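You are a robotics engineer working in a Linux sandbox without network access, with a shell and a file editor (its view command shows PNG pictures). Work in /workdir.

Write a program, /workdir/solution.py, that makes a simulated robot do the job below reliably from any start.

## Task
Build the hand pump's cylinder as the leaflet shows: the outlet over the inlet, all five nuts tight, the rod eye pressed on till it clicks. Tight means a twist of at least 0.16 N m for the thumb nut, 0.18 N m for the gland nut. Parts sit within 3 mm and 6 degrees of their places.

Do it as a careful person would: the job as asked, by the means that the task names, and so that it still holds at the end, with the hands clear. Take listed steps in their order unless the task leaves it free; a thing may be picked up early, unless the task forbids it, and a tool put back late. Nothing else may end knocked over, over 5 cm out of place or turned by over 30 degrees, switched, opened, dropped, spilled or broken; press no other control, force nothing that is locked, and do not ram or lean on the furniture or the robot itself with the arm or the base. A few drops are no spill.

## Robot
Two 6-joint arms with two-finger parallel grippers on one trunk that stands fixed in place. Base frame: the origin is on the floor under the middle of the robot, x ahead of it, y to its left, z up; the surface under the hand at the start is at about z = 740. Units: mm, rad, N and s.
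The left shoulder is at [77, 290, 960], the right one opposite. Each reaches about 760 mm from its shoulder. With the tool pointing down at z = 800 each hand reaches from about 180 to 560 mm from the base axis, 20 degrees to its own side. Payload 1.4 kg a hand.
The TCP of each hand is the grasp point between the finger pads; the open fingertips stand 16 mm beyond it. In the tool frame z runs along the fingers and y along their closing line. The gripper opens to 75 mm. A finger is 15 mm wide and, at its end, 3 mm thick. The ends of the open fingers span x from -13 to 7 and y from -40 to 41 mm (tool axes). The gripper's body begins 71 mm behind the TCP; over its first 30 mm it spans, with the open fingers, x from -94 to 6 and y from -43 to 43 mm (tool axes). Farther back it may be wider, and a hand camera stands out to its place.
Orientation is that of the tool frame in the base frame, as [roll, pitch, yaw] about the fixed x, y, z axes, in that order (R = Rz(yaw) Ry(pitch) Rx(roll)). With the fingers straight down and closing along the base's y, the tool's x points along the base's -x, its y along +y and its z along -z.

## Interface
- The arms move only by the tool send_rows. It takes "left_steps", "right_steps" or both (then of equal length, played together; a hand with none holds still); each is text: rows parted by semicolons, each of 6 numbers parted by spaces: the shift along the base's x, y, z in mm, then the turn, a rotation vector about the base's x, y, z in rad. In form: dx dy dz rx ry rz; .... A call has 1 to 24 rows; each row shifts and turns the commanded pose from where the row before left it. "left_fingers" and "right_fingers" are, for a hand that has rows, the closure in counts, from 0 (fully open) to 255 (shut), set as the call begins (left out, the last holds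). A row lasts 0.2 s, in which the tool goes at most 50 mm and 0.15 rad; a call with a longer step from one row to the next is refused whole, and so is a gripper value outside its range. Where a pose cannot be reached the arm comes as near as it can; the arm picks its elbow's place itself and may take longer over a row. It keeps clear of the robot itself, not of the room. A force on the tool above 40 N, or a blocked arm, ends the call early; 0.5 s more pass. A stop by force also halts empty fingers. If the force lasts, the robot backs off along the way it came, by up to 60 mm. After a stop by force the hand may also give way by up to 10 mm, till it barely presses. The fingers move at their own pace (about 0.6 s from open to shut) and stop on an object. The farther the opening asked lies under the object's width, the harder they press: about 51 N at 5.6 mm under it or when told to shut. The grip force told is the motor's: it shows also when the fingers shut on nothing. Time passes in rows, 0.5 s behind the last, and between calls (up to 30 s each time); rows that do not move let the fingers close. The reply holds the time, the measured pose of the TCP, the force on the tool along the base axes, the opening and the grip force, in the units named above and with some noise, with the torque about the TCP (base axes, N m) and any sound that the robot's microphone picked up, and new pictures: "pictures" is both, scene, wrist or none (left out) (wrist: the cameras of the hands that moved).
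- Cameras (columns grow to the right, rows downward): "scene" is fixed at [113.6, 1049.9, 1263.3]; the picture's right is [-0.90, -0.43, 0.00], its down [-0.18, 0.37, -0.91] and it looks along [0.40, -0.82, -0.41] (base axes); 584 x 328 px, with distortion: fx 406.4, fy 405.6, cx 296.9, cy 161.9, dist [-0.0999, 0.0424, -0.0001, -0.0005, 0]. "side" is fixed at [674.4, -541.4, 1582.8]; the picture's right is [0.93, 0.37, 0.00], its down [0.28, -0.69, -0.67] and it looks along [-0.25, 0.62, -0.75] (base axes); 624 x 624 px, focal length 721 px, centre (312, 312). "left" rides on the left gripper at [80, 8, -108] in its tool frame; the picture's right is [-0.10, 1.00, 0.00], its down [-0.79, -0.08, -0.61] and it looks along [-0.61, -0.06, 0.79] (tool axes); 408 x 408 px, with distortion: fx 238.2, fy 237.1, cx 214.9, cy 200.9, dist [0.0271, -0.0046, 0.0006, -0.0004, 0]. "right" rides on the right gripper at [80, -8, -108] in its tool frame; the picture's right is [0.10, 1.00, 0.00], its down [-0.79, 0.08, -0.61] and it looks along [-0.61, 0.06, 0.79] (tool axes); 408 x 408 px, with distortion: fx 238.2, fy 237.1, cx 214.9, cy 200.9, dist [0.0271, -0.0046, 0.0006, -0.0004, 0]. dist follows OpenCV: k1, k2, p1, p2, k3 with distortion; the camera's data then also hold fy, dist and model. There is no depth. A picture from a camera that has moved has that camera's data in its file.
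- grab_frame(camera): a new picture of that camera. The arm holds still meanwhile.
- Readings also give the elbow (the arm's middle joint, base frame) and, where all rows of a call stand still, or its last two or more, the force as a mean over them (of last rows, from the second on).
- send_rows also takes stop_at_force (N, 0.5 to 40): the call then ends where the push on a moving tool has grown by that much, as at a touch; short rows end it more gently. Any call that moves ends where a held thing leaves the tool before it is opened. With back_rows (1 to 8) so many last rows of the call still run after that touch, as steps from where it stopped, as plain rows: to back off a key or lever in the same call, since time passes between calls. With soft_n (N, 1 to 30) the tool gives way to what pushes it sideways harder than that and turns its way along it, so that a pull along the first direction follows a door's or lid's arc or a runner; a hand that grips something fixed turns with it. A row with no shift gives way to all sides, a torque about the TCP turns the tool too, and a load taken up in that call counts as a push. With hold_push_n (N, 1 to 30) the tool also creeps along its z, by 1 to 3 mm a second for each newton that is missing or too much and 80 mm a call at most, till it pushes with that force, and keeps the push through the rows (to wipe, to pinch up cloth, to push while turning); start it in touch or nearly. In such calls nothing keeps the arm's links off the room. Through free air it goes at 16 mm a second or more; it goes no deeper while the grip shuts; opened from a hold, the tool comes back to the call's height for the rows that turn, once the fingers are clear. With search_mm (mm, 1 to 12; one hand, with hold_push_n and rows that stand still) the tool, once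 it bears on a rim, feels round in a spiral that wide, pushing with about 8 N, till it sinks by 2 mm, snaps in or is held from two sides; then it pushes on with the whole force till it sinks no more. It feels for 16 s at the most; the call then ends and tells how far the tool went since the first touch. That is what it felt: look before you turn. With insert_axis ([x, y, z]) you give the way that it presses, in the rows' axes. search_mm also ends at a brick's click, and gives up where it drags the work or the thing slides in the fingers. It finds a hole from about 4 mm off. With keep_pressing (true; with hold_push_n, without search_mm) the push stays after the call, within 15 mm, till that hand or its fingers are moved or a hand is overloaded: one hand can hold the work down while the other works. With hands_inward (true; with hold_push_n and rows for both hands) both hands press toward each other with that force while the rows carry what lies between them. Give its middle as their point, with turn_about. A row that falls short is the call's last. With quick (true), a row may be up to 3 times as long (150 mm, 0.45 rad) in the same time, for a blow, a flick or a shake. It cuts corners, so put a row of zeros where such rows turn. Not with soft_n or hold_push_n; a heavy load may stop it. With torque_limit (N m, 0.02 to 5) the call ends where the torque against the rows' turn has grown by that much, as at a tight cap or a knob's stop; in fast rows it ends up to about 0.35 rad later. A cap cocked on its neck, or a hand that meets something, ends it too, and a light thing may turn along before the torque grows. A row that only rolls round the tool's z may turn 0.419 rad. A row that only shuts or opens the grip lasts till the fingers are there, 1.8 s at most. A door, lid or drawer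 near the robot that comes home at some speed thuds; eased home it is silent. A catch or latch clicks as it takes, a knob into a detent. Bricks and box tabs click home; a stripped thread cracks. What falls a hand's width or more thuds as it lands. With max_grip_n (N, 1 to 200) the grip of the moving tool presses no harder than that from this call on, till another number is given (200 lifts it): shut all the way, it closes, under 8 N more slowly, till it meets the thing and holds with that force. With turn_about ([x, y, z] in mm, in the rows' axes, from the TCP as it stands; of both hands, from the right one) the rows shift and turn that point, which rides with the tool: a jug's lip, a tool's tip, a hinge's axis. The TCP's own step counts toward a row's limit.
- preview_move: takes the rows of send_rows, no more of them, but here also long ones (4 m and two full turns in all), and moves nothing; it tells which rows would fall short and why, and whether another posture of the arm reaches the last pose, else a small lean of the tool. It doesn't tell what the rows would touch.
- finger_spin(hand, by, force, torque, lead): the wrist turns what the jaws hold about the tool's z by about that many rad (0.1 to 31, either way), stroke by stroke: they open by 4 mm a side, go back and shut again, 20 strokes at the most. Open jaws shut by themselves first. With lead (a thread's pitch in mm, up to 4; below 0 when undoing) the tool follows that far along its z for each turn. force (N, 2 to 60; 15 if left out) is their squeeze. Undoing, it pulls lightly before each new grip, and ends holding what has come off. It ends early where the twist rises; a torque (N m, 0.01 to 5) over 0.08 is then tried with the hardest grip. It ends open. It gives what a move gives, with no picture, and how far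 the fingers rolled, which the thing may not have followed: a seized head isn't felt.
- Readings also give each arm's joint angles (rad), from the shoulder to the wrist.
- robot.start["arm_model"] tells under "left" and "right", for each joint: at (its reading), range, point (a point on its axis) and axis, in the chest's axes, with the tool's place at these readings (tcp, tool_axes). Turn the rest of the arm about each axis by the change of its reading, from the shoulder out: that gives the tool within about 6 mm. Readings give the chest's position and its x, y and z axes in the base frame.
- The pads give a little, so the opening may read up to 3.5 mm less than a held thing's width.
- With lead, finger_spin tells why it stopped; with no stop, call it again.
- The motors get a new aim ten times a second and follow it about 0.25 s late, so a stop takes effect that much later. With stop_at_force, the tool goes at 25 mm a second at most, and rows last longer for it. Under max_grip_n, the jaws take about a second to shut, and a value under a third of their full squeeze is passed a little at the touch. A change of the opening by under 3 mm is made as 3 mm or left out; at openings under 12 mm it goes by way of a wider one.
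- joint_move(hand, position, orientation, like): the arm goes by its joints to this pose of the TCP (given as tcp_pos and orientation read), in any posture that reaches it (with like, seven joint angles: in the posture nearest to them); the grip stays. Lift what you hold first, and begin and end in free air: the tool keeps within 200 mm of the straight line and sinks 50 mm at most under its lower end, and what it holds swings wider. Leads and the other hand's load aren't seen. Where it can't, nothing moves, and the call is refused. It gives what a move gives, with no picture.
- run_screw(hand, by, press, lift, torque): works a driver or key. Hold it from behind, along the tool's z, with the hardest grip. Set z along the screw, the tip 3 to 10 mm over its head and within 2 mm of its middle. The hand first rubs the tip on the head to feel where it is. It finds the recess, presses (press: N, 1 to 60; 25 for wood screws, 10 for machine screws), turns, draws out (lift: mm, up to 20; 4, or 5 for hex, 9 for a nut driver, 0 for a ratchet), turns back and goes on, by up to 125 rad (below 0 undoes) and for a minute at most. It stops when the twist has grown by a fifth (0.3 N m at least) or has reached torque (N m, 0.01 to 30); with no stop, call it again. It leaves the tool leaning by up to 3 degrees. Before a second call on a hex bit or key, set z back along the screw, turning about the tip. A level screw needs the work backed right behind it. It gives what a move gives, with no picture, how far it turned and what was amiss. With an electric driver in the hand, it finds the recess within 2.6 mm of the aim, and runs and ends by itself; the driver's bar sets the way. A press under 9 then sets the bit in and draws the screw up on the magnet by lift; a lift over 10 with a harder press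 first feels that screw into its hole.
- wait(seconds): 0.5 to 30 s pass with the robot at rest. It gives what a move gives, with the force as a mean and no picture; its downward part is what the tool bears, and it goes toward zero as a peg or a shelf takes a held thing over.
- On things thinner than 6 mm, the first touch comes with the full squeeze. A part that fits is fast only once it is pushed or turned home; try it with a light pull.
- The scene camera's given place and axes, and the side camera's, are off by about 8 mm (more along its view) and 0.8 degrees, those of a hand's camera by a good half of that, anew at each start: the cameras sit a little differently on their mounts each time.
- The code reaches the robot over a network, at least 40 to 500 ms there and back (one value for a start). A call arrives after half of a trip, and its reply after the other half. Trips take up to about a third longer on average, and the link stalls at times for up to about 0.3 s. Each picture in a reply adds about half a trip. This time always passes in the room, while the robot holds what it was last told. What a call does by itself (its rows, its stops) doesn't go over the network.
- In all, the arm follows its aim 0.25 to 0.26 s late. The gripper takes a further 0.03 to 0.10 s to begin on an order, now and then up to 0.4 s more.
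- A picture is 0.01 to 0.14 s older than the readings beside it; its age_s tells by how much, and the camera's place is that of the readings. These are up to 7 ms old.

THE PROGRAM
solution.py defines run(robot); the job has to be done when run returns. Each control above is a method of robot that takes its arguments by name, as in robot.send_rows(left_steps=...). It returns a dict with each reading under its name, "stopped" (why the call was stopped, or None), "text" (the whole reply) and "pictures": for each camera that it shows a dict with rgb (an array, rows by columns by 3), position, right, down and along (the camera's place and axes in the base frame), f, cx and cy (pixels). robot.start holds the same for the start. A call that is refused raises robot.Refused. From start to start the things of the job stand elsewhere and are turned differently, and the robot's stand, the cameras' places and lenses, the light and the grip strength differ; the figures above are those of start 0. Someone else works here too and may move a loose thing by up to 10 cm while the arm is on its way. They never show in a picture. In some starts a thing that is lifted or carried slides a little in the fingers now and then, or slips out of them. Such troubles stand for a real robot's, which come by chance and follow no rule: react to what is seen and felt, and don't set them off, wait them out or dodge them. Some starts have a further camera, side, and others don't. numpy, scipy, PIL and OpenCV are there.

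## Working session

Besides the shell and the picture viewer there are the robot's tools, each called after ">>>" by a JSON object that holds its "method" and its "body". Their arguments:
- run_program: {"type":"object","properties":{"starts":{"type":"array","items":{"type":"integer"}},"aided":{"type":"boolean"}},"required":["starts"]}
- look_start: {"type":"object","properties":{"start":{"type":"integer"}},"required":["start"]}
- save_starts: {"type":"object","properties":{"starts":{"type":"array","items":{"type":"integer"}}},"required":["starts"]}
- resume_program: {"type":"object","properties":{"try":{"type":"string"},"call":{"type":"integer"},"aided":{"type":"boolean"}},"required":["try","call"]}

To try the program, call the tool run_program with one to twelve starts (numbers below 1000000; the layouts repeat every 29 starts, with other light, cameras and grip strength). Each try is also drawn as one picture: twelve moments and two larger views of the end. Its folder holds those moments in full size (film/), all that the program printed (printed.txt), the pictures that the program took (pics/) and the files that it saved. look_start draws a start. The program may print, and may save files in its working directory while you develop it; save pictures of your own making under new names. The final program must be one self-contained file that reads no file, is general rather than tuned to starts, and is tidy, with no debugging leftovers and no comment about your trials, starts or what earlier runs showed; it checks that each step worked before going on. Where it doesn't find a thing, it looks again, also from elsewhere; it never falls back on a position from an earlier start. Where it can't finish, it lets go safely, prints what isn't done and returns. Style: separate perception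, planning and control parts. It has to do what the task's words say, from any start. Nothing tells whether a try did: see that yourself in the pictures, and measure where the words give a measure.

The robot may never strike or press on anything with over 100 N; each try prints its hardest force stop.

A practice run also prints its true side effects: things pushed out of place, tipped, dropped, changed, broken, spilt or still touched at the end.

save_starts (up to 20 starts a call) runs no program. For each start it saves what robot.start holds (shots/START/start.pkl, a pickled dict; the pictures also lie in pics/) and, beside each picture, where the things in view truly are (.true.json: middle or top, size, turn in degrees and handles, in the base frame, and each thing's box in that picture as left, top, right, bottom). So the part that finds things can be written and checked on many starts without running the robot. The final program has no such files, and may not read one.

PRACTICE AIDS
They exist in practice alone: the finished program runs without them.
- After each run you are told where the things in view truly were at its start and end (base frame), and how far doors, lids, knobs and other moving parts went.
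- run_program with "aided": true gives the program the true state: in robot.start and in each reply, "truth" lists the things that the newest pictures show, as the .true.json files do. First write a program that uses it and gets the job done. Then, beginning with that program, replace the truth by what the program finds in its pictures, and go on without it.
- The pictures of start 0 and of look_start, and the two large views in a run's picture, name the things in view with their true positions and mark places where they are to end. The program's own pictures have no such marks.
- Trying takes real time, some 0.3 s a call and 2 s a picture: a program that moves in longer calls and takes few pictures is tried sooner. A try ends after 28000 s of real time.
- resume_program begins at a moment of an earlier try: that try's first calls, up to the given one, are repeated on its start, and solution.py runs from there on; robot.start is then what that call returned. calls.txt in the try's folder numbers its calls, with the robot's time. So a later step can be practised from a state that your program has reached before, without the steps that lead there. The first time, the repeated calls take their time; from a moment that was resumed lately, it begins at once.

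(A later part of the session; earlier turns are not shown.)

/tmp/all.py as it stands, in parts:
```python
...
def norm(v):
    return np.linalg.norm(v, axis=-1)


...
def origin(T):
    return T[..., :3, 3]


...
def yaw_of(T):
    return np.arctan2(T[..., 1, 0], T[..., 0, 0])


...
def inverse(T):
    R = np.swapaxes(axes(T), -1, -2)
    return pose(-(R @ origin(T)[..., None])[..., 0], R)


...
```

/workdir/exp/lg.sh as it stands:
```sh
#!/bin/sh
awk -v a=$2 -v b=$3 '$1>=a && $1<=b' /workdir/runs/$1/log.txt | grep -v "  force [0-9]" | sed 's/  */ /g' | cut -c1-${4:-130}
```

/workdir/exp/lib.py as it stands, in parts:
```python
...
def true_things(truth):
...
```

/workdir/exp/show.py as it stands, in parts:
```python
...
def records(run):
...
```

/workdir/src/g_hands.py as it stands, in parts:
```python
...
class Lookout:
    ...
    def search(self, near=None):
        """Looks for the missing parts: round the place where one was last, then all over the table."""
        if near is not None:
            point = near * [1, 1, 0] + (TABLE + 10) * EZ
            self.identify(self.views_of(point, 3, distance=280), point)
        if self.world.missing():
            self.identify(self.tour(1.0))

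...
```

```bash
cd /workdir/exp; cat show.py tr.py multi.sh
```

```text
"""show.py run call[:kind[:half]] ... : overlays of logged views"""
from lib import *
import lib
lib.log=lambda *a:None
def records(run):
    d=glob.glob(f'/workdir/runs/{run}*')[0] if not os.path.isdir(f'/workdir/runs/{run}') else f'/workdir/runs/{run}';R=[];f=open(d+'/views.pkl','rb')
    while True:
        try: R.append(pickle.load(f))
        except Exception: break
    out=[]
    for h in SIDE:
        P=sorted(glob.glob(d+f'/pics/*_{h}.png'),key=lambda p:int(os.path.basename(p).split('_')[0]));Q=[r for r in R if r[1]==h]
        out+=[r+(p,) for r,p in zip(Q[::-1],P[::-1])]
    return sorted(out,key=lambda r:r[0])
def view_of(r): return View(r[1],dict(r[2],rgb=np.array(Image.open(r[-1]).convert('RGB'))),Reading(*r[3]))
def world_of(r):
    W=World(MOUNTS);v=view_of(r)
    for h in SIDE: W.readings[h]=v.reading;W.arms[h].values=r[4][h].copy();W.arms[h].last_joints=v.reading.joints
    W.covariance*=.001
    for k,T,c,f in r[5]:
        t=W.add(k,T,.5,.005,.005);t.fit=f
        if c==r[1]: W.place(t,inverse(W.pose_of(c))@T,.5,.01,.01,c)
    return W,v
if __name__=='__main__':
    R=records(sys.argv[1]);ims=[]
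    for a in sys.argv[2:]:
        raw=a.endswith('r') and a[-2] in ':0123456789';a=(a[:-1] if raw else a).split(':');r=min(R,key=lambda r:abs(r[0]-int(a[0])));W,v=world_of(r)
        if len(a)>1 and a[1] and not W.every(a[1].replace('_',' ')): W,v=world_of(r[:5]+(next(x for x in R if x[0]>r[0] and a[1].replace('_',' ') in [t[0] for t in x[5]])[5],)+r[6:])
        if len(a)>1 and a[1]:
            half=int(a[2]) if len(a)>2 and a[2] else 50;k=max(1,200//half);cam=W.camera_of(v)
            th=min(W.every(a[1].replace('_',' ')),key=lambda t:norm(W.middle_of(t)-origin(W.pose_of(v.hand))));u=np.clip(v.pixels(cam,W.middle_of(th)).astype(int),half,408-half)
            if raw: W.things=[]
            im=overlay(W,v,k,fingers=not raw)[(u[1]-half)*k:(u[1]+half)*k,(u[0]-half)*k:(u[0]+half)*k].copy()
        else:
            if raw: W.things=[]
            im=overlay(W,v,1,fingers=not raw)
        cv2.putText(im,str(r[0]),(3,14),0,.5,(255,255,0));ims.append(im)
    sheet(ims,min(4,len(ims)))
"""tr.py run from to kind : estimate against truth, in the foot's frame"""
from show import *
run,a,b,kind=sys.argv[1],int(sys.argv[2]),int(sys.argv[3]),sys.argv[4].replace('_',' ');F=None
for r in records(run):
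    T=true_things(r[6]);F=next((P for k,P,t in T if k=='foot'),F)
    if not a<=r[0]<=b: continue
    W,v=world_of(r);tool=origin(W.pose_of(v.hand));f=W.the('foot').local
    if not W.every(kind): continue
    th=min(W.every(kind),key=lambda t:norm(W.middle_of(t)-tool));e=inverse(f)@W.pose_of(th)
    c=[(inverse(F)@P,t) for k,P,t in T if k==kind]
    s=''
    if c: P,t=min(c,key=lambda x:norm(origin(x[0])-origin(e)));s=f"true {origin(P).round(1)} tilt {t['tilt']} yaw {np.degrees(yaw_of(P)):.0f}"
    print(r[0],'est',origin(e).round(1),np.degrees(e[:2,2]).round(1),f'yaw {np.degrees(yaw_of(e)):.1f}',th.fit and round(th.fit[0],2),s,f'w{v.reading.width}')
#!/bin/sh
# multi.sh "run args" "run args" ... : side by side
i=0; for a in "$@"; do python3 /workdir/exp/show.py $a; cp /workdir/v/a.png /tmp/m$i.png; i=$((i+1)); done
python3 -c "
from PIL import Image
ims=[Image.open(f'/tmp/m{i}.png') for i in range($i)];W=Image.new('RGB',(sum(i.size[0] for i in ims),max(i.size[1] for i in ims)));x=0
for i in ims: W.paste(i,(x,0));x+=i.size[0]
W.save('/workdir/v/a.png')"
```

```bash
cd /workdir/exp; export OMP_NUM_THREADS=1; python3 tr.py 033_start2 883 897 thumb_nut; python3 tr.py 033_start2 919 990 thumb_nut | cut -c1-120
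```

```text
883 est [ 34.   33.3 169.1] [0.5 1.8] yaw 139.8 0.81 true [ 34.1  31.9 168. ] tilt 1 yaw 105 w21.8
884 est [ 33.8  33.4 168.8] [0.5 1.8] yaw 139.9 0.82 true [ 34.1  31.9 168. ] tilt 1 yaw 105 w21.8
885 est [ 33.6  33.3 168.9] [0.6 1.5] yaw 140.0 0.82 true [ 34.1  31.9 168. ] tilt 1 yaw 105 w21.8
886 est [ 34.   34.6 164.7] [0.1 1.4] yaw 140.0 0.85 true [ 34.   34.1 164. ] tilt 1 yaw 105 w21.8
887 est [ 33.8  34.7 164.2] [0.3 1.2] yaw 140.0 0.86 true [ 34.   34.1 163. ] tilt 1 yaw 105 w21.8
888 est [ 33.8  35.3 163.4] [0.3 1.2] yaw 140.0 0.89 true [ 34.   34.1 162. ] tilt 0 yaw 104 w21.8
889 est [ 33.6  35.1 163.3] [0.1 1.1] yaw 140.1 0.88 true [ 34.   34.1 162. ] tilt 0 yaw 104 w21.8
890 est [ 33.6  35.  163.5] [0.  1.2] yaw 140.1 0.89 true [ 34.   34.1 162. ] tilt 0 yaw 104 w21.8
893 est [ 33.9  34.1 164.4] [0.4 1.6] yaw 140.0 0.89 true [ 34.   34.1 162. ] tilt 0 yaw 104 w28.8
894 est [ 33.7  34.6 163.5] [0.3 1.6] yaw 140.0 0.88 true [ 34.   34.1 162. ] tilt 0 yaw 104 w31.8
897 est [ 33.6  34.7 163. ] [0.3 1.6] yaw 140.1 0.91 true [ 34.   34.1 162. ] tilt 0 yaw -114 w22.2
919 est [ 33.7  34.8 156.8] [0.3 1.4] yaw 140.0 0.84 true [ 34.   34.1 155. ] tilt 0 yaw -11 w22.0
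921 est [ 33.7  34.8 156.4] [0.3 1.4] yaw 140.0 0.86 true [ 34.   34.1 155. ] tilt 0 yaw -105 w22.2
923 est [ 33.7  34.8 156.4] [0.3 1.4] yaw 140.0 None true [ 34.   34.3 155. ] tilt 0 yaw -115 w0.0
924 est [ 33.8  34.8 156.4] [0.3 1.4] yaw 140.0 None true [ 34.   34.3 155. ] tilt 0 yaw -115 w0.0
926 est [ 33.7  34.8 155.5] [0.3 1.3] yaw 140.0 0.81 true [ 34.   34.3 155. ] tilt 0 yaw -115 w31.0
928 est [ 33.7  34.8 155.7] [0.3 1.3] yaw 140.0 0.79 true [ 34.   34.3 155. ] tilt 0 yaw -115 w31.0
931 est [ 33.7  34.7 155.4] [0.3 1.3] yaw 140.0 0.84 true [ 34.   34.3 155. ] tilt 0 yaw -149 w22.5
933 est [ 33.7  34.8 155.7] [0.3 1.3] yaw 140.0 0.86 true [ 34.8  34.2 155. ] tilt 0 yaw 174 w21.5
935 est [ 33.7  34.8 155.2] [0.3 1.3] yaw 140.0 0.83 true [ 34.1  34.  155. ] tilt 0 yaw 151 w19.0
937 est [ 33.7  34.8 155.5] [0.3 1.3] yaw 140.0 0.84 true [ 34.1  34.  154. ] tilt 0 yaw 128 w22.2
939 est [ 33.7  34.7 155.4] [0.3 1.3] yaw 140.0 0.87 true [ 34.1  34.  154. ] tilt 0 yaw 125 w31.2
940 est [188.1  62.9   0.2] [0.2 0.5] yaw -158.3 0.75 true [187.9  63.4   0. ] tilt 0 yaw 123 w36.2
947 est [190.4  64.   30.4] [0.4 0.2] yaw -158.0 0.87 true [189.6  64.4  31. ] tilt 1 yaw 124 w22.0
948 est [-34.7 -35.9 182.5] [-0.3  0.9] yaw -119.5 0.81 true [-34.1 -35.  182. ] tilt 1 yaw 162 w22.0
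951 est [-33.6 -34.2 169.6] [-0.1  0.9] yaw -119.6 0.86 true [-33.8 -33.6 169. ] tilt 1 yaw 162 w22.0
952 est [-33.8 -33.6 167.9] [-0.1  1. ] yaw -119.9 0.82 true [-33.8 -33.6 166. ] tilt 1 yaw 162 w22.0
953 est [-33.6 -33.1 167.6] [0.1 1. ] yaw -119.9 0.83 true [-33.8 -33.6 166. ] tilt 1 yaw 162 w22.0
954 est [-33.7 -33.7 167.3] [-0.1  0.3] yaw -119.9 0.83 true [-32.9 -33.1 166. ] tilt 1 yaw 162 w22.0
955 est [-33.8 -34.1 167.2] [0.1 0.8] yaw -119.7 0.83 true [-33.8 -33.6 166. ] tilt 1 yaw 162 w22.0
958 est [-34.  -33.7 169.4] [-0.2  1. ] yaw -119.8 0.86 true [-33.8 -33.6 168. ] tilt 1 yaw 162 w22.0
959 est [-34.2 -33.3 167.6] [-0.3  1. ] yaw -119.9 0.82 true [-33.8 -33.6 166. ] tilt 1 yaw 162 w22.0
960 est [-34.  -32.8 167.3] [-0.   0.8] yaw -120.1 0.86 true [-33.8 -33.6 166. ] tilt 1 yaw 162 w22.0
961 est [-33.9 -32.3 166.9] [-0.3  0.6] yaw -120.0 0.84 true [-32.9 -33.1 166. ] tilt 0 yaw 162 w22.0
962 est [-33.5 -32.3 166.8] [0.5 0.6] yaw -120.0 0.83 true [-32.9 -33.1 166. ] tilt 1 yaw 162 w22.0
965 est [-34.6 -34.2 169.5] [0.1 0.9] yaw -119.9 0.84 true [-34.1 -35.  168. ] tilt 1 yaw 162 w22.0
966 est [-34.8 -33.9 168.6] [0.1 0.8] yaw -119.8 0.82 true [-34.1 -35.  168. ] tilt 1 yaw 162 w22.0
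967 est [-34.8 -33.8 168.4] [0.3 0.8] yaw -119.7 0.82 true [-34.1 -35.  168. ] tilt 1 yaw 162 w22.0
968 est [-33.4 -34.4 168.1] [-0.3  0.5] yaw -119.8 0.82 true [-32.8 -35.4 168. ] tilt 0 yaw 162 w22.0
969 est [-32.2 -36.  168.5] [-0.6  0.9] yaw -120.0 0.82 true [-31.7 -37.1 168. ] tilt 1 yaw 162 w22.0
972 est [-33.  -33.5 170.2] [0.1 0.9] yaw -119.8 0.87 true [-31.9 -34.8 169. ] tilt 1 yaw 162 w22.0
975 est [-33.4 -36.4 168.4] [-0.6  1.2] yaw -119.7 0.84 true [-32.2 -36.2 168. ] tilt 1 yaw 162 w22.0
978 est [-34.2 -34.6 168.8] [-0.4  0.9] yaw -119.8 0.86 true [-33.3 -34.5 168. ] tilt 1 yaw 162 w22.0
979 est [-35.  -33.1 167.1] [-0.   0.8] yaw -120.2 0.86 true [-33.8 -33.6 166. ] tilt 1 yaw 162 w22.0
980 est [-34.9 -32.  166.9] [0.2 0.6] yaw -120.2 0.84 true [-34.3 -32.8 166. ] tilt 0 yaw 162 w22.0
981 est [-34.  -33.1 166.8] [-0.2  0.6] yaw -119.8 0.84 true [-32.9 -33.1 166. ] tilt 0 yaw 162 w22.0
982 est [-34.  -32.6 166.9] [-0.1  0.4] yaw -119.8 0.82 true [-32.9 -33.1 166. ] tilt 0 yaw 162 w22.0
985 est [-34.5 -32.8 169.6] [0.  0.9] yaw -120.1 0.84 true [-33.8 -33.6 169. ] tilt 1 yaw 162 w22.0
986 est [-34.5 -32.8 166.9] [-0.   1.2] yaw -119.8 0.82 true [-33.8 -33.6 166. ] tilt 1 yaw 162 w22.0
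987 est [-34.6 -33.5 166.5] [0.1 0.8] yaw -119.7 0.8 true [-33.8 -33.6 166. ] tilt 1 yaw 162 w22.0
988 est [-34.  -33.  166.8] [-0.4  0.1] yaw -120.1 0.8 true [-32.9 -33.1 166. ] tilt 0 yaw 162 w22.0
989 est [-34.3 -33.3 166.8] [-0.2 -0. ] yaw -120.0 0.81 true [-33.8 -33.6 166. ] tilt 0 yaw 162 w22.0
```

```bash
cd /workdir/exp; export OMP_NUM_THREADS=1; for a in "033_start0 375 641" "033_start7 325 576" "033_start2 990 1530"; do python3 tr.py $a thumb_nut > /tmp/t.txt; python3 - <<'E'
import re,collections,numpy as np
D=collections.defaultdict(list)
for l in open('/tmp/t.txt'):
    m=re.findall(r'\[([^\]]*)\]',l)
    if len(m)<3: continue
    e=np.array(m[0].split(),float);t=np.array(m[2].split(),float);w=float(l.split('w')[-1])
    if 161<t[2]<170 and 19<w<24: D[t[2]].append(e[2])
print({k:(len(v),np.percentile(v,[0,10,50,90,100]).round(1).tolist()) for k,v in sorted(D.items())})
E
done
```

```text
{np.float64(162.0): (3, [163.3, 163.5, 164.2, 164.4, 164.4]), np.float64(163.0): (2, [164.6, 164.6, 164.8, 165.0, 165.0]), np.float64(164.0): (5, [165.4, 165.5, 165.7, 166.0, 166.2]), np.float64(165.0): (2, [166.9, 166.9, 167.0, 167.0, 167.0]), np.float64(167.0): (2, [168.6, 168.7, 168.9, 169.1, 169.2])}
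{np.float64(162.0): (2, [162.6, 162.7, 163.0, 163.2, 163.3]), np.float64(163.0): (8, [165.5, 165.6, 165.7, 165.9, 166.0]), np.float64(164.0): (44, [164.0, 164.9, 166.0, 166.5, 166.7]), np.float64(165.0): (4, [165.2, 165.8, 167.4, 168.0, 168.2]), np.float64(166.0): (3, [168.3, 168.3, 168.3, 168.5, 168.6]), np.float64(167.0): (6, [167.0, 168.1, 169.7, 170.4, 170.5]), np.float64(168.0): (8, [169.2, 169.6, 170.0, 170.2, 170.5]), np.float64(169.0): (1, [169.7, 169.7, 169.7, 169.7, 169.7])}
{np.float64(164.0): (4, [164.8, 164.8, 164.9, 165.0, 165.0]), np.float64(166.0): (80, [166.2, 166.5, 166.8, 167.1, 167.4]), np.float64(167.0): (10, [166.8, 167.0, 168.2, 168.5, 168.6]), np.float64(168.0): (132, [167.8, 168.0, 168.3, 168.8, 169.4]), np.float64(169.0): (21, [169.2, 169.3, 169.7, 170.1, 170.2])}
```

```bash
cd /workdir/exp; export OMP_NUM_THREADS=1; ./lg.sh 033_start4 173 250 110 | head -75
```

```text
 173 released ((0.41), (1.1), 24) [-0.51 -0.46 60.55]
 173 ===== 5 fit ('head',) 498.9
 173 move head left [ 2.32 10. 0.18] from [339.37 474.44 736.53] 0 to None
 174 hover head ((0.74), (9.9), 303)
 176 miss [-1.21 -0.22 2.71]
 179 miss [-0.63 -0.77 2.94]
 182 miss [-0.77 0.1 2.5 ]
 183 width 19.8
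 184 held ((0.72), (6.3), 319) [-0.28 -0.08 -1.32 0. 0. 0.01] 19.8
 188 miss [-0.5 0.57 -3.63]
 191 miss [ 1.03 -1.28 1.1 ]
 194 miss [-0.31 0.24 -0.88]
 195 line [ -0.92 -1.33 201.46] [0.3 0.3] [2.8, 0.4, -0.4] 
 198 miss [-0.9 -0.13 -1.01]
 201 miss [-0.6 0.43 0.6 ]
 202 line [ -0.5 -0.2 160.37] [0.6 0.2] [-0.7, 0.9, -0.2] 
 203 press [ -0.2 -0.71 152.99] [0.4 0.1] [1.1, 0.2, -1.6] 
 204 press [ -0.37 -0.34 149.36] [0.1 0.1] [1.9, -0.3, 6.2] 
 205 press [ -0.14 -0.56 149.16] [0.1 0.3] [-0.1, 0.9, 7.6] 
 206 press [ -0.27 -0.62 149.08] [0.1 0.3] [0.2, 0.5, 8.8] 
 207 press [ -0.19 -0.75 149.08] [0.1 0.3] [0.9, 1.3, 14.7] 
 208 press [ -0.08 -0.6 149.13] [0.1 0.3] [1.0, 0.1, 16.9] 
 209 press [ -0.1 -0.56 149.2 ] [0.1 0.3] [0.6, 0.3, 20.0] 
 210 press [ -0.31 -0.22 149.11] [0. 0.4] [0.3, -0.5, 19.5] 
 211 !! the head does not go down.
 214 put [ 0.21 -0.35 4.08 0. 0. 0. ]
 216 move head left [ 2.16 10. 0.04] from [405.93 491.63 735.12] 0 to None
 217 hover head ((0.83), (5.3), 296)
 219 miss [1.75 0.55 2.86]
 222 miss [0.18 0.28 3.2 ]
 225 miss [-1.15 -0.93 3.47]
 226 width 20.2
 227 held ((0.78), (9.2), 269) [-1. -0.1 -1.58 0. -0. 0.01] 20.2
 231 miss [ 0.04 -0.72 -0.68]
 234 miss [-0.13 -0.45 0.71]
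 235 line [ -3.72 -2.96 203.06] [0.1 0.1] [2.7, -0.6, -0.7] 
 238 miss [-0.47 -0.32 -0.18]
 239 line [ -0.07 -0.66 159.36] [0.4 0.2] [3.2, -0.5, -1.2] 
 240 press [ 0.09 -0.56 153.52] [0.4 0.3] [1.5, -0.5, -1.3] 
 241 press [ -0.12 -0.36 144.37] [0. 0.2] [0.4, -0.6, -1.7] 
 242 press [ -0.32 -0.37 143.29] [0.2 0.2] [1.9, 1.1, 6.8] 
 243 press [ -0.14 -0.83 143.48] [0.3 0.2] [-0.1, 0.5, 7.1] 
 244 press [ -0.34 -0.62 143.6 ] [0.1 0. ] [1.8, 0.4, 10.2] 
 245 press [ -0.35 -0.51 143.62] [0.2 0.2] [-0.1, -0.3, 12.3] 
 246 press [ -0.33 -0.78 143.23] [0.4 0.3] [0.5, -1.4, 16.4] 
 247 press [ -0.25 -0.68 143.11] [0.4 0.6] [0.6, 0.7, 19.0] 
 248 press [ -0.15 -0.75 143.21] [0.4 0.5] [0.3, -0.3, 18.6] 
 249 !! the head does not go down.
```

```bash
cd /workdir/exp; export OMP_NUM_THREADS=1; cat > hd.py <<'E'
from show import *
for run in sys.argv[1:]:
    F=None;last=None
    for r in records(run):
        T=true_things(r[6]);f=[(P,t) for k,P,t in T if k=='foot']
        if f: F,ft=f[0]
        h=[(P,t) for k,P,t in T if k=='head']
        e={k:P for k,P,c,_ in r[5]}
        if not h or 'head' not in e or 'foot' not in e: continue
        P=inverse(F)@h[0][0];E=inverse(e['foot'])@e['head']
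        if norm(origin(P)[:2])<8 and 135<P[2,3]<152 and [c for k,_,c,_ in r[5] if k=='head'][0]:
            key=P[2,3]
            if last and last[0]==key and r[0]==last[1]+1:
                if not last[2]:
                    B=[origin(inverse(F)@Q)[:2].round(1) for k,Q,t in T if k=='barrel']
                    print(run[-1],r[0],'true',origin(P).round(1),f'{np.degrees(yaw_of(P)):.0f}',h[0][1]['tilt'],'est',origin(E).round(1),f'{np.degrees(yaw_of(E)):.1f}','barrel',*B)
                last=(key,r[0],True)
            else: last=(key,r[0],False)
E
python3 hd.py 033_start0 033_start2 033_start4 033_start7
```

```text
0 363 true [  1.   -0.2 137. ] 0 1 est [  0.3  -0.4 138.8] -0.1 barrel [0.3 0.3]
2 522 true [  0.5  -0.9 149. ] -0 0 est [  0.5  -0.5 147.9] -0.0 barrel [ 0.4 -0.7]
2 571 true [  0.5  -0.9 149. ] -0 0 est [  1.1   0.9 148.6] 0.1 barrel [-0.   0.1]
2 709 true [  0.5  -0.9 149. ] -0 0 est [  0.1   1.8 149.6] 0.2 barrel [-0.4 -1.2]
2 869 true [ -0.9  -0.7 146. ] 1 2 est [ -0.4   1.7 148.3] 0.0 barrel [-0.4 -1.2]
4 205 true [ -0.7  -0.7 149. ] -0 0 est [ -0.1  -0.6 149.2] -0.2 barrel [-0.2  0.2]
4 243 true [ -0.7  -0.7 142. ] -0 0 est [ -0.1  -0.8 143.5] -0.1 barrel [-0.2  0.2]
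4 283 true [ -0.7  -0.7 142. ] -0 0 est [ -0.6  -0.7 143.8] -0.3 barrel [0.5 0.9]
4 331 true [ -1.4   0.  137. ] -0 1 est [  0.  -1. 140.] -0.3 barrel [-0.2  0.2]
4 369 true [ -1.4   0.  147. ] -0 1 est [ -0.3  -0.3 150.2] -0.2 barrel [-0.2  0.2]
4 372 true [ -1.4   0.  146. ] -0 2 est [ -0.8  -0.1 149.8] -0.2 barrel [-0.2  0.2]
4 409 true [ -0.7  -0.7 137. ] -0 1 est [ -0.2  -1.2 140.3] -0.2 barrel [-0.2  0.2]
4 441 true [ -0.7  -0.7 147. ] -0 1 est [ -0.2  -0.6 150.4] -0.1 barrel [-0.2  0.2]
4 444 true [ -0.7  -0.7 146. ] -0 2 est [ -0.3  -0.2 149.8] -0.3 barrel [-0.2  0.2]
4 472 true [ -1.4   0.  147. ] -0 1 est [ -0.2  -0.2 150.5] -0.2 barrel [-0.9  0.9]
4 474 true [ -1.4   0.  146. ] -0 2 est [ -0.3   0.1 150. ] -0.3 barrel [-0.9  0.9]
4 476 true [ -1.4   0.  145. ] -0 3 est [ -0.5   0.1 149.8] -0.4 barrel [-0.9  0.9]
4 505 true [ -1.4   0.  148. ] -0 1 est [ -0.4  -0.1 151.2] -0.1 barrel [-0.2  0.2]
4 507 true [ -1.4   0.  147. ] -0 2 est [ -0.6  -0.1 150.5] -0.3 barrel [-0.2  0.2]
4 510 true [ -1.4   0.  145. ] -0 3 est [ -0.8   0.2 149.8] -0.3 barrel [-0.2  0.2]
7 243 true [ -1.  -1. 149.] -0 0 est [ -0.3  -0.3 149.2] 0.1 barrel [-0.5 -0.2]
7 274 true [ -1.  -0. 142.] -0 0 est [ -1.   -0.5 142.8] 0.0 barrel [0.5 0.8]
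7 312 true [  0.    0.2 142. ] -1 0 est [ -0.7  -0.8 142.8] -0.2 barrel [0.5 0.8]
7 314 true [  0.    0.2 141. ] -1 1 est [ -0.   -0.3 142.2] -0.2 barrel [0.5 0.8]
7 317 true [  0.    0.2 137. ] -1 0 est [ -0.2  -0.5 137.8] -0.4 barrel [0.5 0.8]
```

```bash
cd /workdir/exp; export OMP_NUM_THREADS=1; python3 tr.py 033_start2 160 440 barrel_seal | awk '{k=$0; sub(/.*true/,"",k); sub(/yaw.*/,"",k); if(k!=p) print; p=k}' | cut -c1-120 | head -30; for a in "033_start0 184 194" "033_start1 128 137" "033_start4 92 98" "033_start7 120 129" "033_start6 175 183"; do echo $a; python3 tr.py $a barrel_seal | tail -n 3| cut -c1-120; done
```

```text
162 est [ -1.4   1.7 135.2] [0.4 0. ] yaw 120.2 0.92 true [ -0.3   2.4 135. ] tilt 0 yaw 131 w5.8
165 est [ -1.5  -0.5 135.4] [0.2 0.4] yaw 120.1 0.94 true [  0.4  -0.7 135. ] tilt 0 yaw 131 w5.8
168 est [  1.2   0.4 135.4] [ 0.7 -0. ] yaw 119.8 0.91 true [  2.5   0.1 134. ] tilt 0 yaw 131 w5.8
171 est [  0.4   0.6 134.7] [0.3 0.2] yaw 119.9 0.91 true [  1.6   1.1 134. ] tilt 0 yaw 131 w5.8
174 est [  0.1   0.8 134.2] [0.2 0.3] yaw 119.9 0.91 true [  1.6   1.1 133. ] tilt 0 yaw 131 w5.8
177 est [  0.7   0.1 135.7] [0.2 0.3] yaw 120.1 0.92 true [  1.5   0.2 135. ] tilt 0 yaw 131 w5.8
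180 est [ -0.8   0.9 135.6] [ 0.3 -0.2] yaw 120.0 0.93 true [  0.6   1.3 135. ] tilt 0 yaw 131 w5.8
182 est [-0.6 -1.1 43.1] [0.1 0. ] yaw 120.0 0.47 true [-2.8 -2.4 20. ] tilt 32 yaw 126 w12.8
191 est [-1.  -1.1 41.5] [0.3 0.1] yaw 120.0 0.42 true [-2.9 -3.4 31. ] tilt 17 yaw 127 w52.0
192 est [-1.  -1.1 41.5] [0.3 0.1] yaw 120.0 0.38 true [-2.9 -3.4 44. ] tilt 0 yaw 127 w52.0
196 est [-1.1 -1.1 41.5] [0.3 0.1] yaw 120.0 0.39 true [-2.8 -2.4 44. ] tilt 0 yaw 127 w52.0
200 est [-1.3 -1.1 41.4] [0.2 0.1] yaw 120.0 0.7 true [-2.8 -2.4 43. ] tilt 1 yaw 127 w52.0
202 est [-1.4 -1.1 41.5] [0.3 0.1] yaw 120.0 0.74 true [-2.7 -1.4 42. ] tilt 2 yaw 127 w52.0
203 est [-1.4 -1.1 41.5] [0.3 0.1] yaw 120.0 0.35 true [-3.7 -1.3 42. ] tilt 2 yaw 127 w52.0
204 est [-1.4 -1.1 41.5] [0.3 0.1] yaw 120.0 0.33 true [-2.7 -1.4 42. ] tilt 3 yaw 127 w52.0
205 est [-1.4 -1.1 41.5] [0.3 0.2] yaw 120.0 0.69 true [-3.7 -1.3 41. ] tilt 3 yaw 127 w52.0
207 est [-1.4 -1.1 41.5] [0.3 0.2] yaw 120.0 0.37 true [-2.7 -1.4 42. ] tilt 2 yaw 127 w52.0
208 est [-1.4 -1.1 41.5] [0.3 0.1] yaw 120.0 0.74 true [-3.7 -1.3 42. ] tilt 2 yaw 127 w52.0
209 est [-1.4 -1.1 41.5] [0.3 0.1] yaw 120.0 0.73 true [-2.7 -1.4 43. ] tilt 1 yaw 127 w52.0
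210 est [-1.4 -1.1 41.5] [0.3 0.1] yaw 120.0 0.71 true [-3.7 -1.3 43. ] tilt 1 yaw 127 w52.0
211 est [-1.4 -1.1 41.5] [0.3 0.1] yaw 120.0 0.58 true [-3.6 -0.3 42. ] tilt 2 yaw 126 w52.0
212 est [-1.5 -1.  41.8] [0.1 0.1] yaw 120.0 0.5 true [-2.6 -0.4 34. ] tilt 9 yaw 127 w52.2
213 est [-1.4 -1.1 41.5] [0.  0.2] yaw 120.0 0.55 true [-0.5  0.4 35. ] tilt 7 yaw 126 w52.2
215 est [-1.3 -1.  40.9] [-0.1  0.2] yaw 120.0 0.59 true [-0.5  0.4 36. ] tilt 5 yaw 126 w52.2
216 est [-1.2 -0.7 40.3] [-0.3  0.3] yaw 120.0 0.75 true [-0.4  1.4 38. ] tilt 3 yaw 126 w52.2
217 est [-1.2 -0.8 40.4] [-0.4  0.3] yaw 120.0 0.47 true [-0.2  3.3 38. ] tilt 4 yaw 126 w52.2
218 est [-1.2 -0.8 40.2] [-0.5  0.3] yaw 120.0 0.81 true [-0.6 -0.6 36. ] tilt 2 yaw 126 w52.2
229 est [-1.  -0.7 39.7] [-0.9  0.3] yaw 120.0 0.83 true [-0.5  0.4 36. ] tilt 2 yaw 126 w52.0
234 est [-0.9 -0.7 39.5] [-1.1  0.4] yaw 120.0 0.3 true [-0.7 -1.6 37. ] tilt 2 yaw 126 w52.0
236 est [-0.9 -0.8 39.6] [-1.1  0.3] yaw 120.0 0.3 true [-0.6 -0.6 37. ] tilt 2 yaw 126 w52.0
033_start0 184 194
191 est [  0.3  -0.2 129.6] [ 0.3 -0.2] yaw 129.9 0.93 true [  0.3   0.3 128. ] tilt 1 yaw 130 w5.1
193 est [ 0.3 -0.3 38.8] [ 0.4 -0. ] yaw 130.1 0.56 true [ 0.3  0.3 27. ] tilt 12 yaw 130 w12.2
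194 est [ 0.3 -0.3 38.8] [ 0.4 -0. ] yaw 130.1 None true [ 0.3  0.3 27. ] tilt 12 yaw 130 w67.5
033_start1 128 137
134 est [  0.7   1.1 131.1] [-0.2 -0.1] yaw 140.2 0.76 true [  0.4   1.5 130. ] tilt 0 yaw 109 w4.9
136 est [ 0.1 -0.2 39.2] [-0.1  0.1] yaw 140.0 0.57 true [-0.3  0.7 29. ] tilt 13 yaw 110 w11.9
137 est [ 0.1 -0.2 39.2] [-0.1  0.1] yaw 140.0 None true [-0.3  0.7 29. ] tilt 13 yaw 110 w68.1
033_start4 92 98
95 est [ -0.1   0.2 128.5] [0.3 0.1] yaw -29.9 0.82 true [ -0.2   0.2 127. ] tilt 0 yaw -12 w5.4
97 est [-0.5  0.3 38.1] [0. 0.] yaw -30.0 0.61 true [-0.2  0.2 28. ] tilt 9 yaw -12 w12.2
98 est [-0.5  0.2 38.6] [0.  0.1] yaw -30.0 0.44 true [-0.2  0.2 28. ] tilt 9 yaw -12 w68.4
033_start7 120 129
126 est [  0.3   0.3 129.2] [0.3 0.2] yaw 160.1 0.94 true [  0.5   0.8 128. ] tilt 0 yaw 166 w5.2
128 est [ 0.5  0.3 43.7] [0.3 0.1] yaw 160.0 0.54 true [ 0.5  0.8 28. ] tilt 13 yaw 165 w12.2
129 est [ 0.5  0.3 43.7] [0.3 0.1] yaw 160.0 None true [ 0.5  0.8 28. ] tilt 13 yaw 165 w68.1
033_start6 175 183
177 est [ -0.7  -0.6 129. ] [0.6 0.2] yaw 130.1 0.88 true [ -0.8  -0.7 127. ] tilt 1 yaw 145 w5.3
180 est [ -0.4   0.2 130.4] [ 0.4 -0. ] yaw 130.0 0.88 true [ -0.6   0.3 129. ] tilt 1 yaw 145 w5.3
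182 est [-0.3 -0.6 37.7] [0.2 0.1] yaw 130.0 0.76 true [-0.6  0.3 33. ] tilt 1 yaw 145 w12.2
```

```bash
cd /workdir/exp; export OMP_NUM_THREADS=1; ./multi.sh "033_start2 179 182:barrel_seal:50r" "033_start0 193:barrel_seal:50r"
```

```text
(no output)
```

View /workdir/v/a.png

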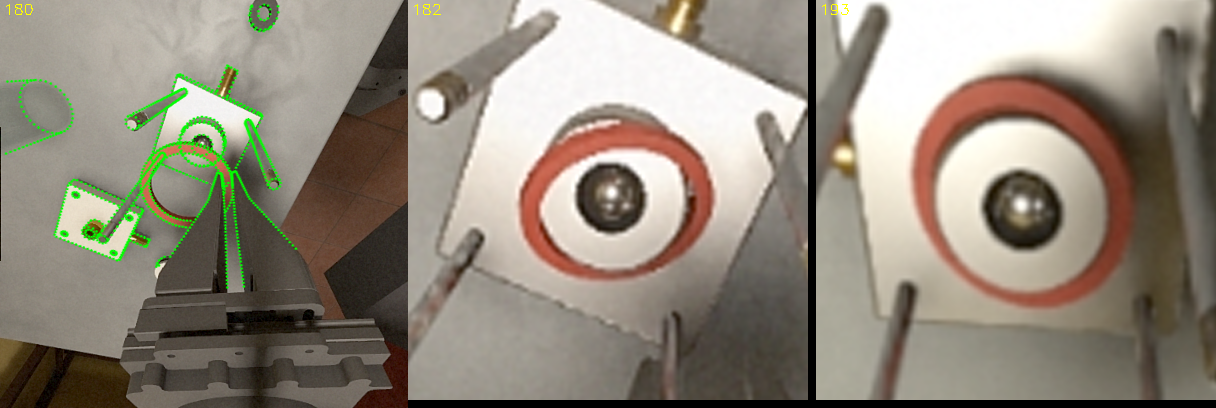

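```bash
cd /workdir/exp; export OMP_NUM_THREADS=1; python3 tr.py 033_start2 188 282 barrel | awk 'NR%2==1' | cut -c1-120 | sed 's/yaw [-0-9.]*//g' | head -42; ./lg.sh 033_start2 268 300 150 | grep -v "press\|miss"| head
```

```text
188 est [  1.4  -0.9 183.5] [0.4 0.2]  0.62 true [  2.3  -0.9 182. ] tilt 0  w52.0
191 est [ 0.9  0.3 50.9] [-0.1 -0.1]  0.71 true [ 1.5  0.2 50. ] tilt 0  w52.0
193 est [ 1.8  0.8 49.2] [-0.1 -0.1]  0.69 true [ 2.6  1.  48. ] tilt 0  w52.0
195 est [ 2.   1.3 48.8] [-0.1 -0.1]  0.7 true [ 2.6  1.  48. ] tilt 0  w52.0
197 est [ 2.2  2.2 48.6] [-0.3 -0.2]  0.68 true [ 2.6  1.  48. ] tilt 0  w52.0
199 est [ 2.1  2.2 47.9] [-0.4  0.4]  0.73 true [ 2.7  2.  48. ] tilt 0  w52.0
201 est [ 1.9  6.6 48. ] [-0.5 -1.2]  0.58 true [ 1.8  3.1 48. ] tilt 1  w52.0
203 est [-0.4 12.7 53.9] [ 0.5 -1.6]  0.58 true [ 2.   5.1 48. ] tilt 1  w52.0
205 est [ 1.   5.8 51.7] [-0.1 -0.9]  0.58 true [ 2.   5.1 48. ] tilt 1  w52.0
207 est [ 1.2  6.5 50. ] [-0.1 -1. ]  0.57 true [ 2.9  4.  48. ] tilt 1  w52.0
209 est [ 1.5  7.6 49.3] [-0.1 -1.3]  0.57 true [ 2.9  4.  48. ] tilt 0  w52.0
211 est [ 1.4 10.7 50.4] [ 0.3 -2.2]  0.52 true [ 3.1  6.  48. ] tilt 1  w52.0
213 est [ 3.7 30.1 46.6] [-1.2 -5.3]  0.29 true [ 2.8 13.1 41. ] tilt 7  w52.2
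215 est [ 6.7 40.3 36.1] [0.5 7.3]  0.41 true [ 3.8 13.  40. ] tilt 7  w52.2
217 est [ 2.9 31.8 46.8] [ 0.1 -5.9]  0.5 true [ 0.6 -7.8 43. ] tilt 5  w52.2
220 est [ 1.  -9.1 46. ] [0.1 1.8]  0.55 true [  0.  -41.9  47. ] tilt 3  w52.2
226 est [ 1.3 -1.4 51.9] [0.  0.6]  0.56 true [ -0.2 -34.9  53. ] tilt 2  w52.2
228 est [ 0.8 -0.1 51.6] [ 0.2 -0.6]  0.6 true [ -0.1 -33.9  53. ] tilt 1  w52.0
230 est [ 0.7  0.5 51.1] [ 0.2 -0.7]  0.59 true [ -0.1 -33.9  53. ] tilt 1  w52.0
232 est [ 0.6  0.9 51.1] [ 0.3 -0.8]  0.61 true [ -0.1 -33.9  53. ] tilt 1  w52.0
234 est [ 1.2  2.2 58. ] [ 0.3 -2. ]  0.61 true [ -0.  -32.9  54. ] tilt 2  w52.0
236 est [ 1.6  0.8 55.9] [ 0.2 -0.9]  0.59 true [ -0.  -32.9  54. ] tilt 2  w52.0
238 est [ 1.5  0.1 54.7] [-0.  -0.7]  0.57 true [ -0.1 -33.9  54. ] tilt 2  w52.0
240 est [ 1.  -2.2 50. ] [0.1 0.2]  0.57 true [ -0.1 -33.9  53. ] tilt 3  w52.0
242 est [ 1.  -2.9 49.5] [0.1 0.1]  0.57 true [ -0.2 -34.9  53. ] tilt 3  w52.0
244 est [ 1.  -2.7 49.4] [0.1 0. ]  0.58 true [ -0.2 -34.9  53. ] tilt 2  w52.0
246 est [ 0.9 -3.2 48.8] [0.  0.7]  0.57 true [ -0.2 -34.9  52. ] tilt 3  w52.0
248 est [ 1.1 -3.2 49.1] [0.1 0.9]  0.56 true [ -0.2 -34.9  53. ] tilt 3  w52.0
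250 est [ 1.2 -3.  48.8] [0.  0.5]  0.56 true [ -0.1 -33.9  52. ] tilt 2  w52.0
252 est [ 1.  -1.7 49. ] [0.1 0.2]  0.58 true [ -0.1 -33.9  53. ] tilt 2  w52.0
254 est [ 1.  -2.4 48. ] [-0.1  0.3]  0.58 true [ -0.1 -33.9  52. ] tilt 2  w52.0
256 est [ 1.1 -1.4 47.8] [-0.1  0. ]  0.56 true [ -0.1 -33.9  53. ] tilt 2  w52.0
258 est [ 1.  -1.7 47.7] [-0.1  0.3]  0.57 true [ -0.2 -34.9  53. ] tilt 2  w52.0
260 est [ 0.9 -0.1 48.1] [-0.1 -0.6]  0.56 true [ -0.  -32.9  53. ] tilt 1  w52.0
262 est [  1.1 -12.5  47.6] [0.2 4.4]  0.56 true [ -1.3 -38.6  50. ] tilt 6  w52.0
267 est [  1.5 -11.   48.1] [0.1 3.8]  0.57 true [  0.1 -38.1  51. ] tilt 5  w52.0
273 est [  2.9 -15.2  47.5] [-0.6  5.5]  0.56 true [  0.7 -39.3  51. ] tilt 8  w52.0
275 est [ 3.3 -3.6 50. ] [-0.3  1.1]  0.59 true [ -0.5 -34.   54. ] tilt 3  w52.0
277 est [ 1.8 -0.3 53. ] [-0.1 -0.9]  0.57 true [ -1.2 -29.9  56. ] tilt 2  w52.0
279 est [ 1.5 12.6 56.8] [-0.  -1.5]  0.51 true [ -0.5 -22.9  61. ] tilt 1  w52.0
282 est [ 1.3  8.  58.3] [ 1.3 -1. ]  0.52 true [ -0.5 -22.9  61. ] tilt 1  w52.0
 270 moved foot [-9.92 -2.34 0.71 -0. 0.02 -0.02] 0.45 16.11 0.77
 273 moved foot [-5.58 -1.23 -0.13 0. -0.01 0. ] 0.79 42.44 0.79
 277 moved foot [ 3.78 -1.64 -0.71 -0.01 0.02 -0. ] 0.6 31.5 0.67
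 279 [279] left hand out of reach, approached as far as the arm can: row 1 (row 1: the arm would meet the robot's body; short by 10.0 mm and 0.052 rad
 281 moved foot [ 3.07 4.24 0.03 -0.01 -0.01 0. ] 0.34 4.73 0.48
 282 [282] left hand out of reach, approached as far as the arm can: row 3 (row 3: the arm would meet the robot's body; short by 16.0 mm and 0.07 rad)
 282 moved foot [ 0.99 -5.1 -0.22 -0.01 -0. -0. ] 0.43 27.52 0.52
 284 moved foot [-1.39 3.95 -0.63 0.01 -0.01 -0. ] 0.3 7.15 0.45
 285 [285] left hand out of reach, approached as far as the arm can: row 3 (row 3: the arm would meet the robot's body; short by 25.0 mm and 0.087 rad
 285 moved foot [ 2.02 -4.01 0.17 0. 0.01 0. ] 0.38 8.46 0.55
```

```bash
cd /workdir/runs; python3 - <<'E'
import re
for s in (0,1,2,4,7):
    kind=None;out={}
    L=open(f'033_start{s}/log.txt').read().split('\n')
    for i,l in enumerate(L):
        m=re.search(r"===== \d+ \w+ \('([a-z ]+)'",l)
        if m: kind=m.group(1)
        if '  force ' in l and kind in('barrel','piston','disc') and not(s==2 and kind=='barrel'):
            p=[x for x in L[max(0,i-3):i] if ' press ' in x][-1];v=re.findall(r'\[([^\]]*)\]',p)
            e=[float(x) for x in v[0].split()]
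            out.setdefault(kind,[]).append(f"{e[2]:.0f}/{float(l.split()[-1]):.0f}"+(f"({(e[0]**2+e[1]**2)**.5:.0f})" if e[0]**2+e[1]**2>4 else ''))
    for k,v in out.items(): print(s,k,' '.join(v))
E
```

```text
0 barrel 47/0 43/2 38/4 35/6 30/9 29/9 28/11 28/15 28/18
0 piston 130/0(2) 116/0(3) 98/1(3) 80/2(5) 60/3 47/3 50/5(4) 52/11 52/16 51/20 51/20 51/20 135/0 125/2(2) 106/1 85/1 67/1 52/1 46/4 46/6 45/10 45/14 45/18 45/20 44/20
0 disc 201/0 194/3(4) 184/2(4)
1 barrel 50/0(2) 50/3(3) 49/7(3) 48/8(3) 45/12(3) 45/11(2) 44/17(3) 32/21 28/16 29/17 28/21 27/25(6)
1 piston 130/0(2) 119/0 97/3(4) 79/2(2) 59/3 47/3(2) 47/5(2) 47/10(3) 47/13(8) 47/17(16) 45/20(17) 53/20(22) 53/20(13) 52/20(13) 43/20(8)
2 piston 129/0 117/0 95/2(3) 78/1 60/2 45/3
2 disc 196/0(4) 189/3(8) 188/1(6) 183/3(7)
4 barrel 49/0 45/2(2) 42/4 39/7 37/8 36/11 35/11 32/12 29/12 29/13 28/17 28/21 25/25(2)
4 piston 131/0 117/0 97/1 78/1 63/1 45/4
4 disc 194/0 188/2(2) 181/3(3)
7 barrel 50/0 47/2 46/4 44/7 43/7 39/11 37/10 34/14 29/14 28/15 28/16 28/20
7 piston 132/0 119/1(2) 102/1 85/2 64/3 46/3 46/4 45/8 45/12 46/16(3) 44/20(6)
7 disc 198/0 191/2 185/3
```

```bash
cd /workdir/exp; export OMP_NUM_THREADS=1; cat > ft.py <<'E'
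from show import *
for run in sys.argv[1:]:
    out={}
    for r in records(run):
        e={k:P for k,P,c,_ in r[5]}
        held=[(k,P) for k,P,c,_ in r[5] if c=='left']
        if not held or 'foot' not in e or norm((origin(held[0][1])-origin(e['foot']))[:2])>60: continue
        f=[f for k,P,c,f in r[5] if k=='foot' or (k=='head' and not c and P[2,3]>800)]
        s=lambda f:'-' if not f else ('x' if f[2]>25 else str(min(9,int(f[0]*10))))
        out.setdefault(held[0][0],[]).append([s(x) for x in f])
    for k,v in out.items():
        for i in range(len(v[0])): print(run[-1],k[:8].ljust(8),''.join(x[min(i,len(x)-1)] for x in v)[:110])
E
python3 ft.py 033_start0 033_start2 033_start7
```

```text
0 ball     776
0 barrel s 6666
0 barrel   665555655555555
0 piston   87788888788888787777777777777767777
0 disc     8877777
0 head     88888888887777665666
0 thumb nu 666666667776777777777776755555555555555565556555655555555655555555555565555555655555555555655555555555
0 thumb nu 8777777x2222222122222222233x33x333x333x33x3333xxx333x3333333x33333333333333333333333333333333333333333
2 ball     7777
2 barrel s 6777777777
2 barrel   676666666x6x66x6666666766678x777777777776666667777777777777777777777777778x874545455x45556xxxxxx6777xxx7x6x587
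2 piston   8888888787
2 disc     8878878787
2 head     66766766767766666666666776666677666666766767668878888888667666768766666666666666666666667766x67666667767677766
2 thumb nu 55556666666666666666666666666666666666666666666666665666666666666666666666666666666666666666666666666666666666
2 thumb nu 7888777874433443x33333x44344x3xx3x4444444444x4x4xxx43xx444xxxxxxxx44xxxx4xx4444x4x4xx4xx4xxx44xxxx444x4xx44xxx
7 ball     777
7 barrel s 77767
7 barrel   7766666666666666
7 piston   7788888777888877
7 disc     7767667
7 head     76677667777777676677767766677777777776767666
7 thumb nu 7777777777777777777777776777777777777777777666667777777777777777777777777777777777777
7 thumb nu 7777x22222x23232222222223222222223xx22222233333x2xxx222x2x22x2x222322x2233x23333xx222
```

```bash
cd /workdir/exp; export OMP_NUM_THREADS=1; ./multi.sh "033_start2 230" "033_start0 440" "033_start7 385"; python3 tr.py 033_start0 384 436 head | awk 'NR%3==1' | cut -c1-120
```

```text
384 est [ -0.3  -0.2 137.6] [-0.1  0. ] yaw -0.2 0.78 true [  0.   0. 137.] tilt 0 yaw 0 w21.3
389 est [ -0.4  -0.4 137.9] [-0.1  0.1] yaw -0.1 0.83 true [  0.   0. 137.] tilt 0 yaw 0 w29.4
399 est [ -0.4  -0.7 138.2] [-0.1  0.1] yaw -0.1 0.86 true [  0.   0. 137.] tilt 0 yaw 0 w21.9
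405 est [ -0.4  -0.8 138.3] [-0.   0.1] yaw -0.1 0.86 true [  0.   0. 137.] tilt 0 yaw 0 w21.9
411 est [ -0.4  -0.9 138.3] [-0.   0.1] yaw -0.1 0.86 true [  0.   0. 137.] tilt 0 yaw 0 w21.9
417 est [ -0.4  -1.  138.4] [0.  0.1] yaw -0.1 0.85 true [  0.   0. 136.] tilt 2 yaw 0 w21.9
423 est [ -0.4  -1.  138.3] [0.1 0.2] yaw -0.1 0.6 true [  0.2   1.  132. ] tilt 6 yaw 0 w31.1
429 est [ -0.4  -1.  138.3] [0.1 0.2] yaw -0.1 0.6 true [  0.2   1.  132. ] tilt 6 yaw 0 w21.9
434 est [ -0.4  -1.  138.3] [0.1 0.2] yaw -0.1 0.23 true [  1.2   0.8 132. ] tilt 6 yaw 0 w21.9
```

View /workdir/v/a.png

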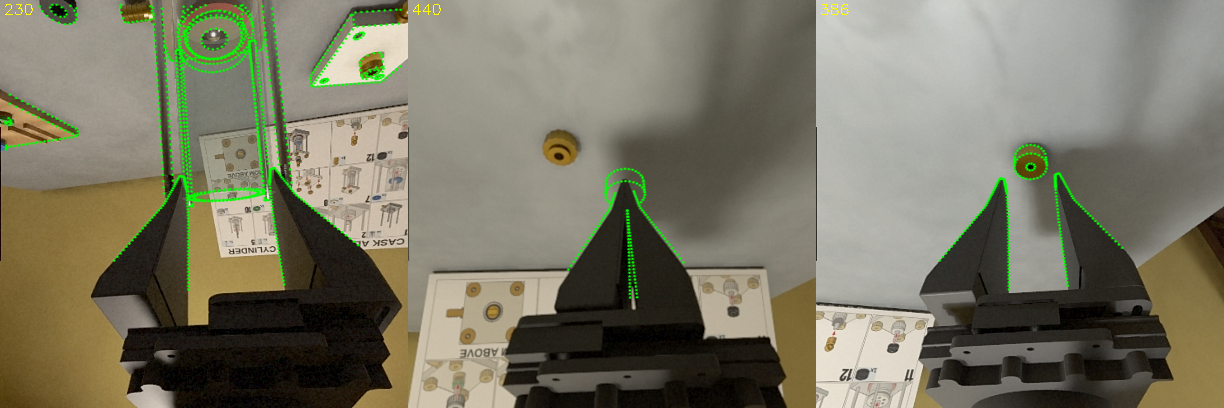

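```bash
cd /workdir/runs; grep -h -i "heard\|click" */log.txt */printed.txt | sed 's/^ *[0-9]* *\[[0-9]*\]//' | cut -c1-140 | sed 's/[0-9.]\+/N/g' | sort | uniq -c | sort -rn | head; cd ../exp; ./lg.sh 033_start2 182 190 150; ./lg.sh 033_start7 185 200 150 | grep -v miss; ./lg.sh 033_start1 240 262 120
```

```text
     14  heard: thud
 182 released ((0.47), (24.3), 91) [-0.62 -1.11 43.07]
 182 ===== 2 fit ('barrel',) 575.4
 182 move barrel left [ 2.94 20. 0.18] from [533. 427.48 739.33] 0 to None
 183 hover barrel ((0.62), (0.7), 190)
 185 miss [-0.44 1.39 1.17]
 186 width 52.0
 187 held ((0.57), (1.3), 207) [ 0.2 -0.35 0.12 0. 0. -0. ] 52.0
 185 released ((0.65), (6.6), 97) [ 0.46 -0.24 44.37]
 185 ===== 4 fit ('disc',) 612.2
 185 move disc right [ 4.12 10. 0.09] from [ 557.8 -205.14 760.81] 0 to [346. -36. 740.]
 187 hover disc ((0.85), (0.2), 89)
 190 width 37.2
 191 held ((0.8), (0.3), 92) [-0.14 -0.11 0.13 0. -0. -0. ] 37.2
 191 !! the disc cannot be placed as it is held.
 194 put [-1.04 0.25 3. 0. 0. 0. ]
 196 move disc left [ 2.21 10. 0.45] from [344.33 24.16 740.21] 0 to None
 198 hover disc ((0.96), (0.4), 83)
 240 released ((0.8), (12.4), 59) [-0.08 0.05 45.46]
 240 ===== 4 fit ('disc',) 637.7
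 240 move disc left [ 4.19 38. 0.28] from [ 413.99 -218.35 760.24] 0 to None
 241 hover disc ((0.76), (0.4), 92)
 243 miss [ 5.43 -7.61 13.62]
 246 miss [ 3.12 -4.88 8.34]
 249 miss [ 2.25 -4.6 10.14]
 250 !! the disc cannot be reached as it seemed.
 257 spot [ 408. -230. 752.] [('disc', (0.77), 0), (None, 0.0, False)]
 257 move disc left [ 4.16 38. 0.25] from [ 414.76 -219.66 760.95] 0 to None
 259 hover disc ((0.78), (1.8), 96)
 261 miss [ 5.23 -4. 11.39]
```

```bash
cd /workdir/exp; cat far.py | cut -c1-260; cat res.py | cut -c1-260 | head -30
```

```text
from res import *
D=[]
for run in sys.argv[1:]:
  ck=min(int(f.split('_')[-1][:-4]) for f in glob.glob(f'/workdir/runs/{run}/ck_*'));n,k,job=full.load(f'/workdir/runs/{run}/ck_{ck}.pkl');W=job.world;seen=[]
  for r in records(run):
    hand=r[1];q=r[3][0]
    if r[0]<25 or r[0]>330 or any(h==hand and norm(q-p)<.12 for h,p in seen) or (r[0]>ck and q[2]>1.5): continue
    seen.append((hand,q));v=view_of(r);W.readings[hand]=v.reading;A=W.arms[hand];A.values[A.LOCAL]=0;cam=W.camera_of(v);T=W.pose_of(hand)
    now=[t for t in W.things if t.kind not in('barrel','ball') and any(k==t.kind and norm(origin(P)-origin(t.local))<4 for k,P,c,f in r[5]) or r[0]<=ck]
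    o=Outline(*joined(W.outline(v,t.shapes,W.pose_of(t),t) for t in now))
    if len(o.points)<130: continue
    S=np.diag([6,6,4,.01,.01,.01])**2
    f=max((refined(v,cam,o,origin(T),S*25,m) for m in coarse_motions(v,cam,o,origin(T),S,4,15000)),key=lambda f:f.quality)
    for _ in range(2): f=refined(v,cam,o,origin(T),S*25,f.motion)
    if f.quality>.6: D.append((run,hand,r[0],q,forward(hand,q),T,-f.motion,f.information,v.reading.slack))
pickle.dump(D,open('/tmp/far.pkl','wb'))
for run,hand,n,q,F,T,m,I,_ in sorted(D,key=lambda d:(d[0],d[3][2])):
    if q[2]<1.15: print(run[-2:],hand[0],n,q[:4].round(2),round(norm(origin(F)-[77,290*SIDE[hand],960])),'model',(origin(T)-origin(F)).round(1),'res',m[:3].round(1),(m[3:]*1e3).round())
from show import *
import full
lib.log=lambda *a:None
def joint_residuals(run,ck,a,b,hand='left'):
    n,k,job=full.load(f'/workdir/runs/{run}/ck_{ck}.pkl');W=job.world;out=[]
    for r in records(run):
        if r[1]!=hand or not a<=r[0]<=b: continue
        v=view_of(r);W.readings[hand]=v.reading;A=W.arms[hand];A.values[A.LOCAL]=0;cam=W.camera_of(v);T=W.pose_of(hand)
        o=Outline(*joined(W.outline(v,t.shapes,W.pose_of(t),t) for t in W.things if t.kind not in('barrel','ball')))
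        if len(o.points)<100: continue
        J=jacobian(hand,v.reading.joints);S=J@np.diag([.008,.008,.008,.02,.015,.015])**2@J.T
        f=max((refined(v,cam,o,origin(T),S,m) for m in coarse_motions(v,cam,o,origin(T),S,6,30000)),key=lambda f:f.quality)
        f=refined(v,cam,o,origin(T),S,f.motion);out.append((r[0],v.reading,-np.linalg.solve(J,f.motion),f.quality))
    return out
if __name__=='__main__':
    for n,rd,d,q in joint_residuals(sys.argv[1],*map(int,sys.argv[2:5])):
        if q>.45: print(n,rd.joints.round(2),gravity_torque('left',rd.joints)[1:5].round(1),(d*1e3).round(0),round(q,2))
```

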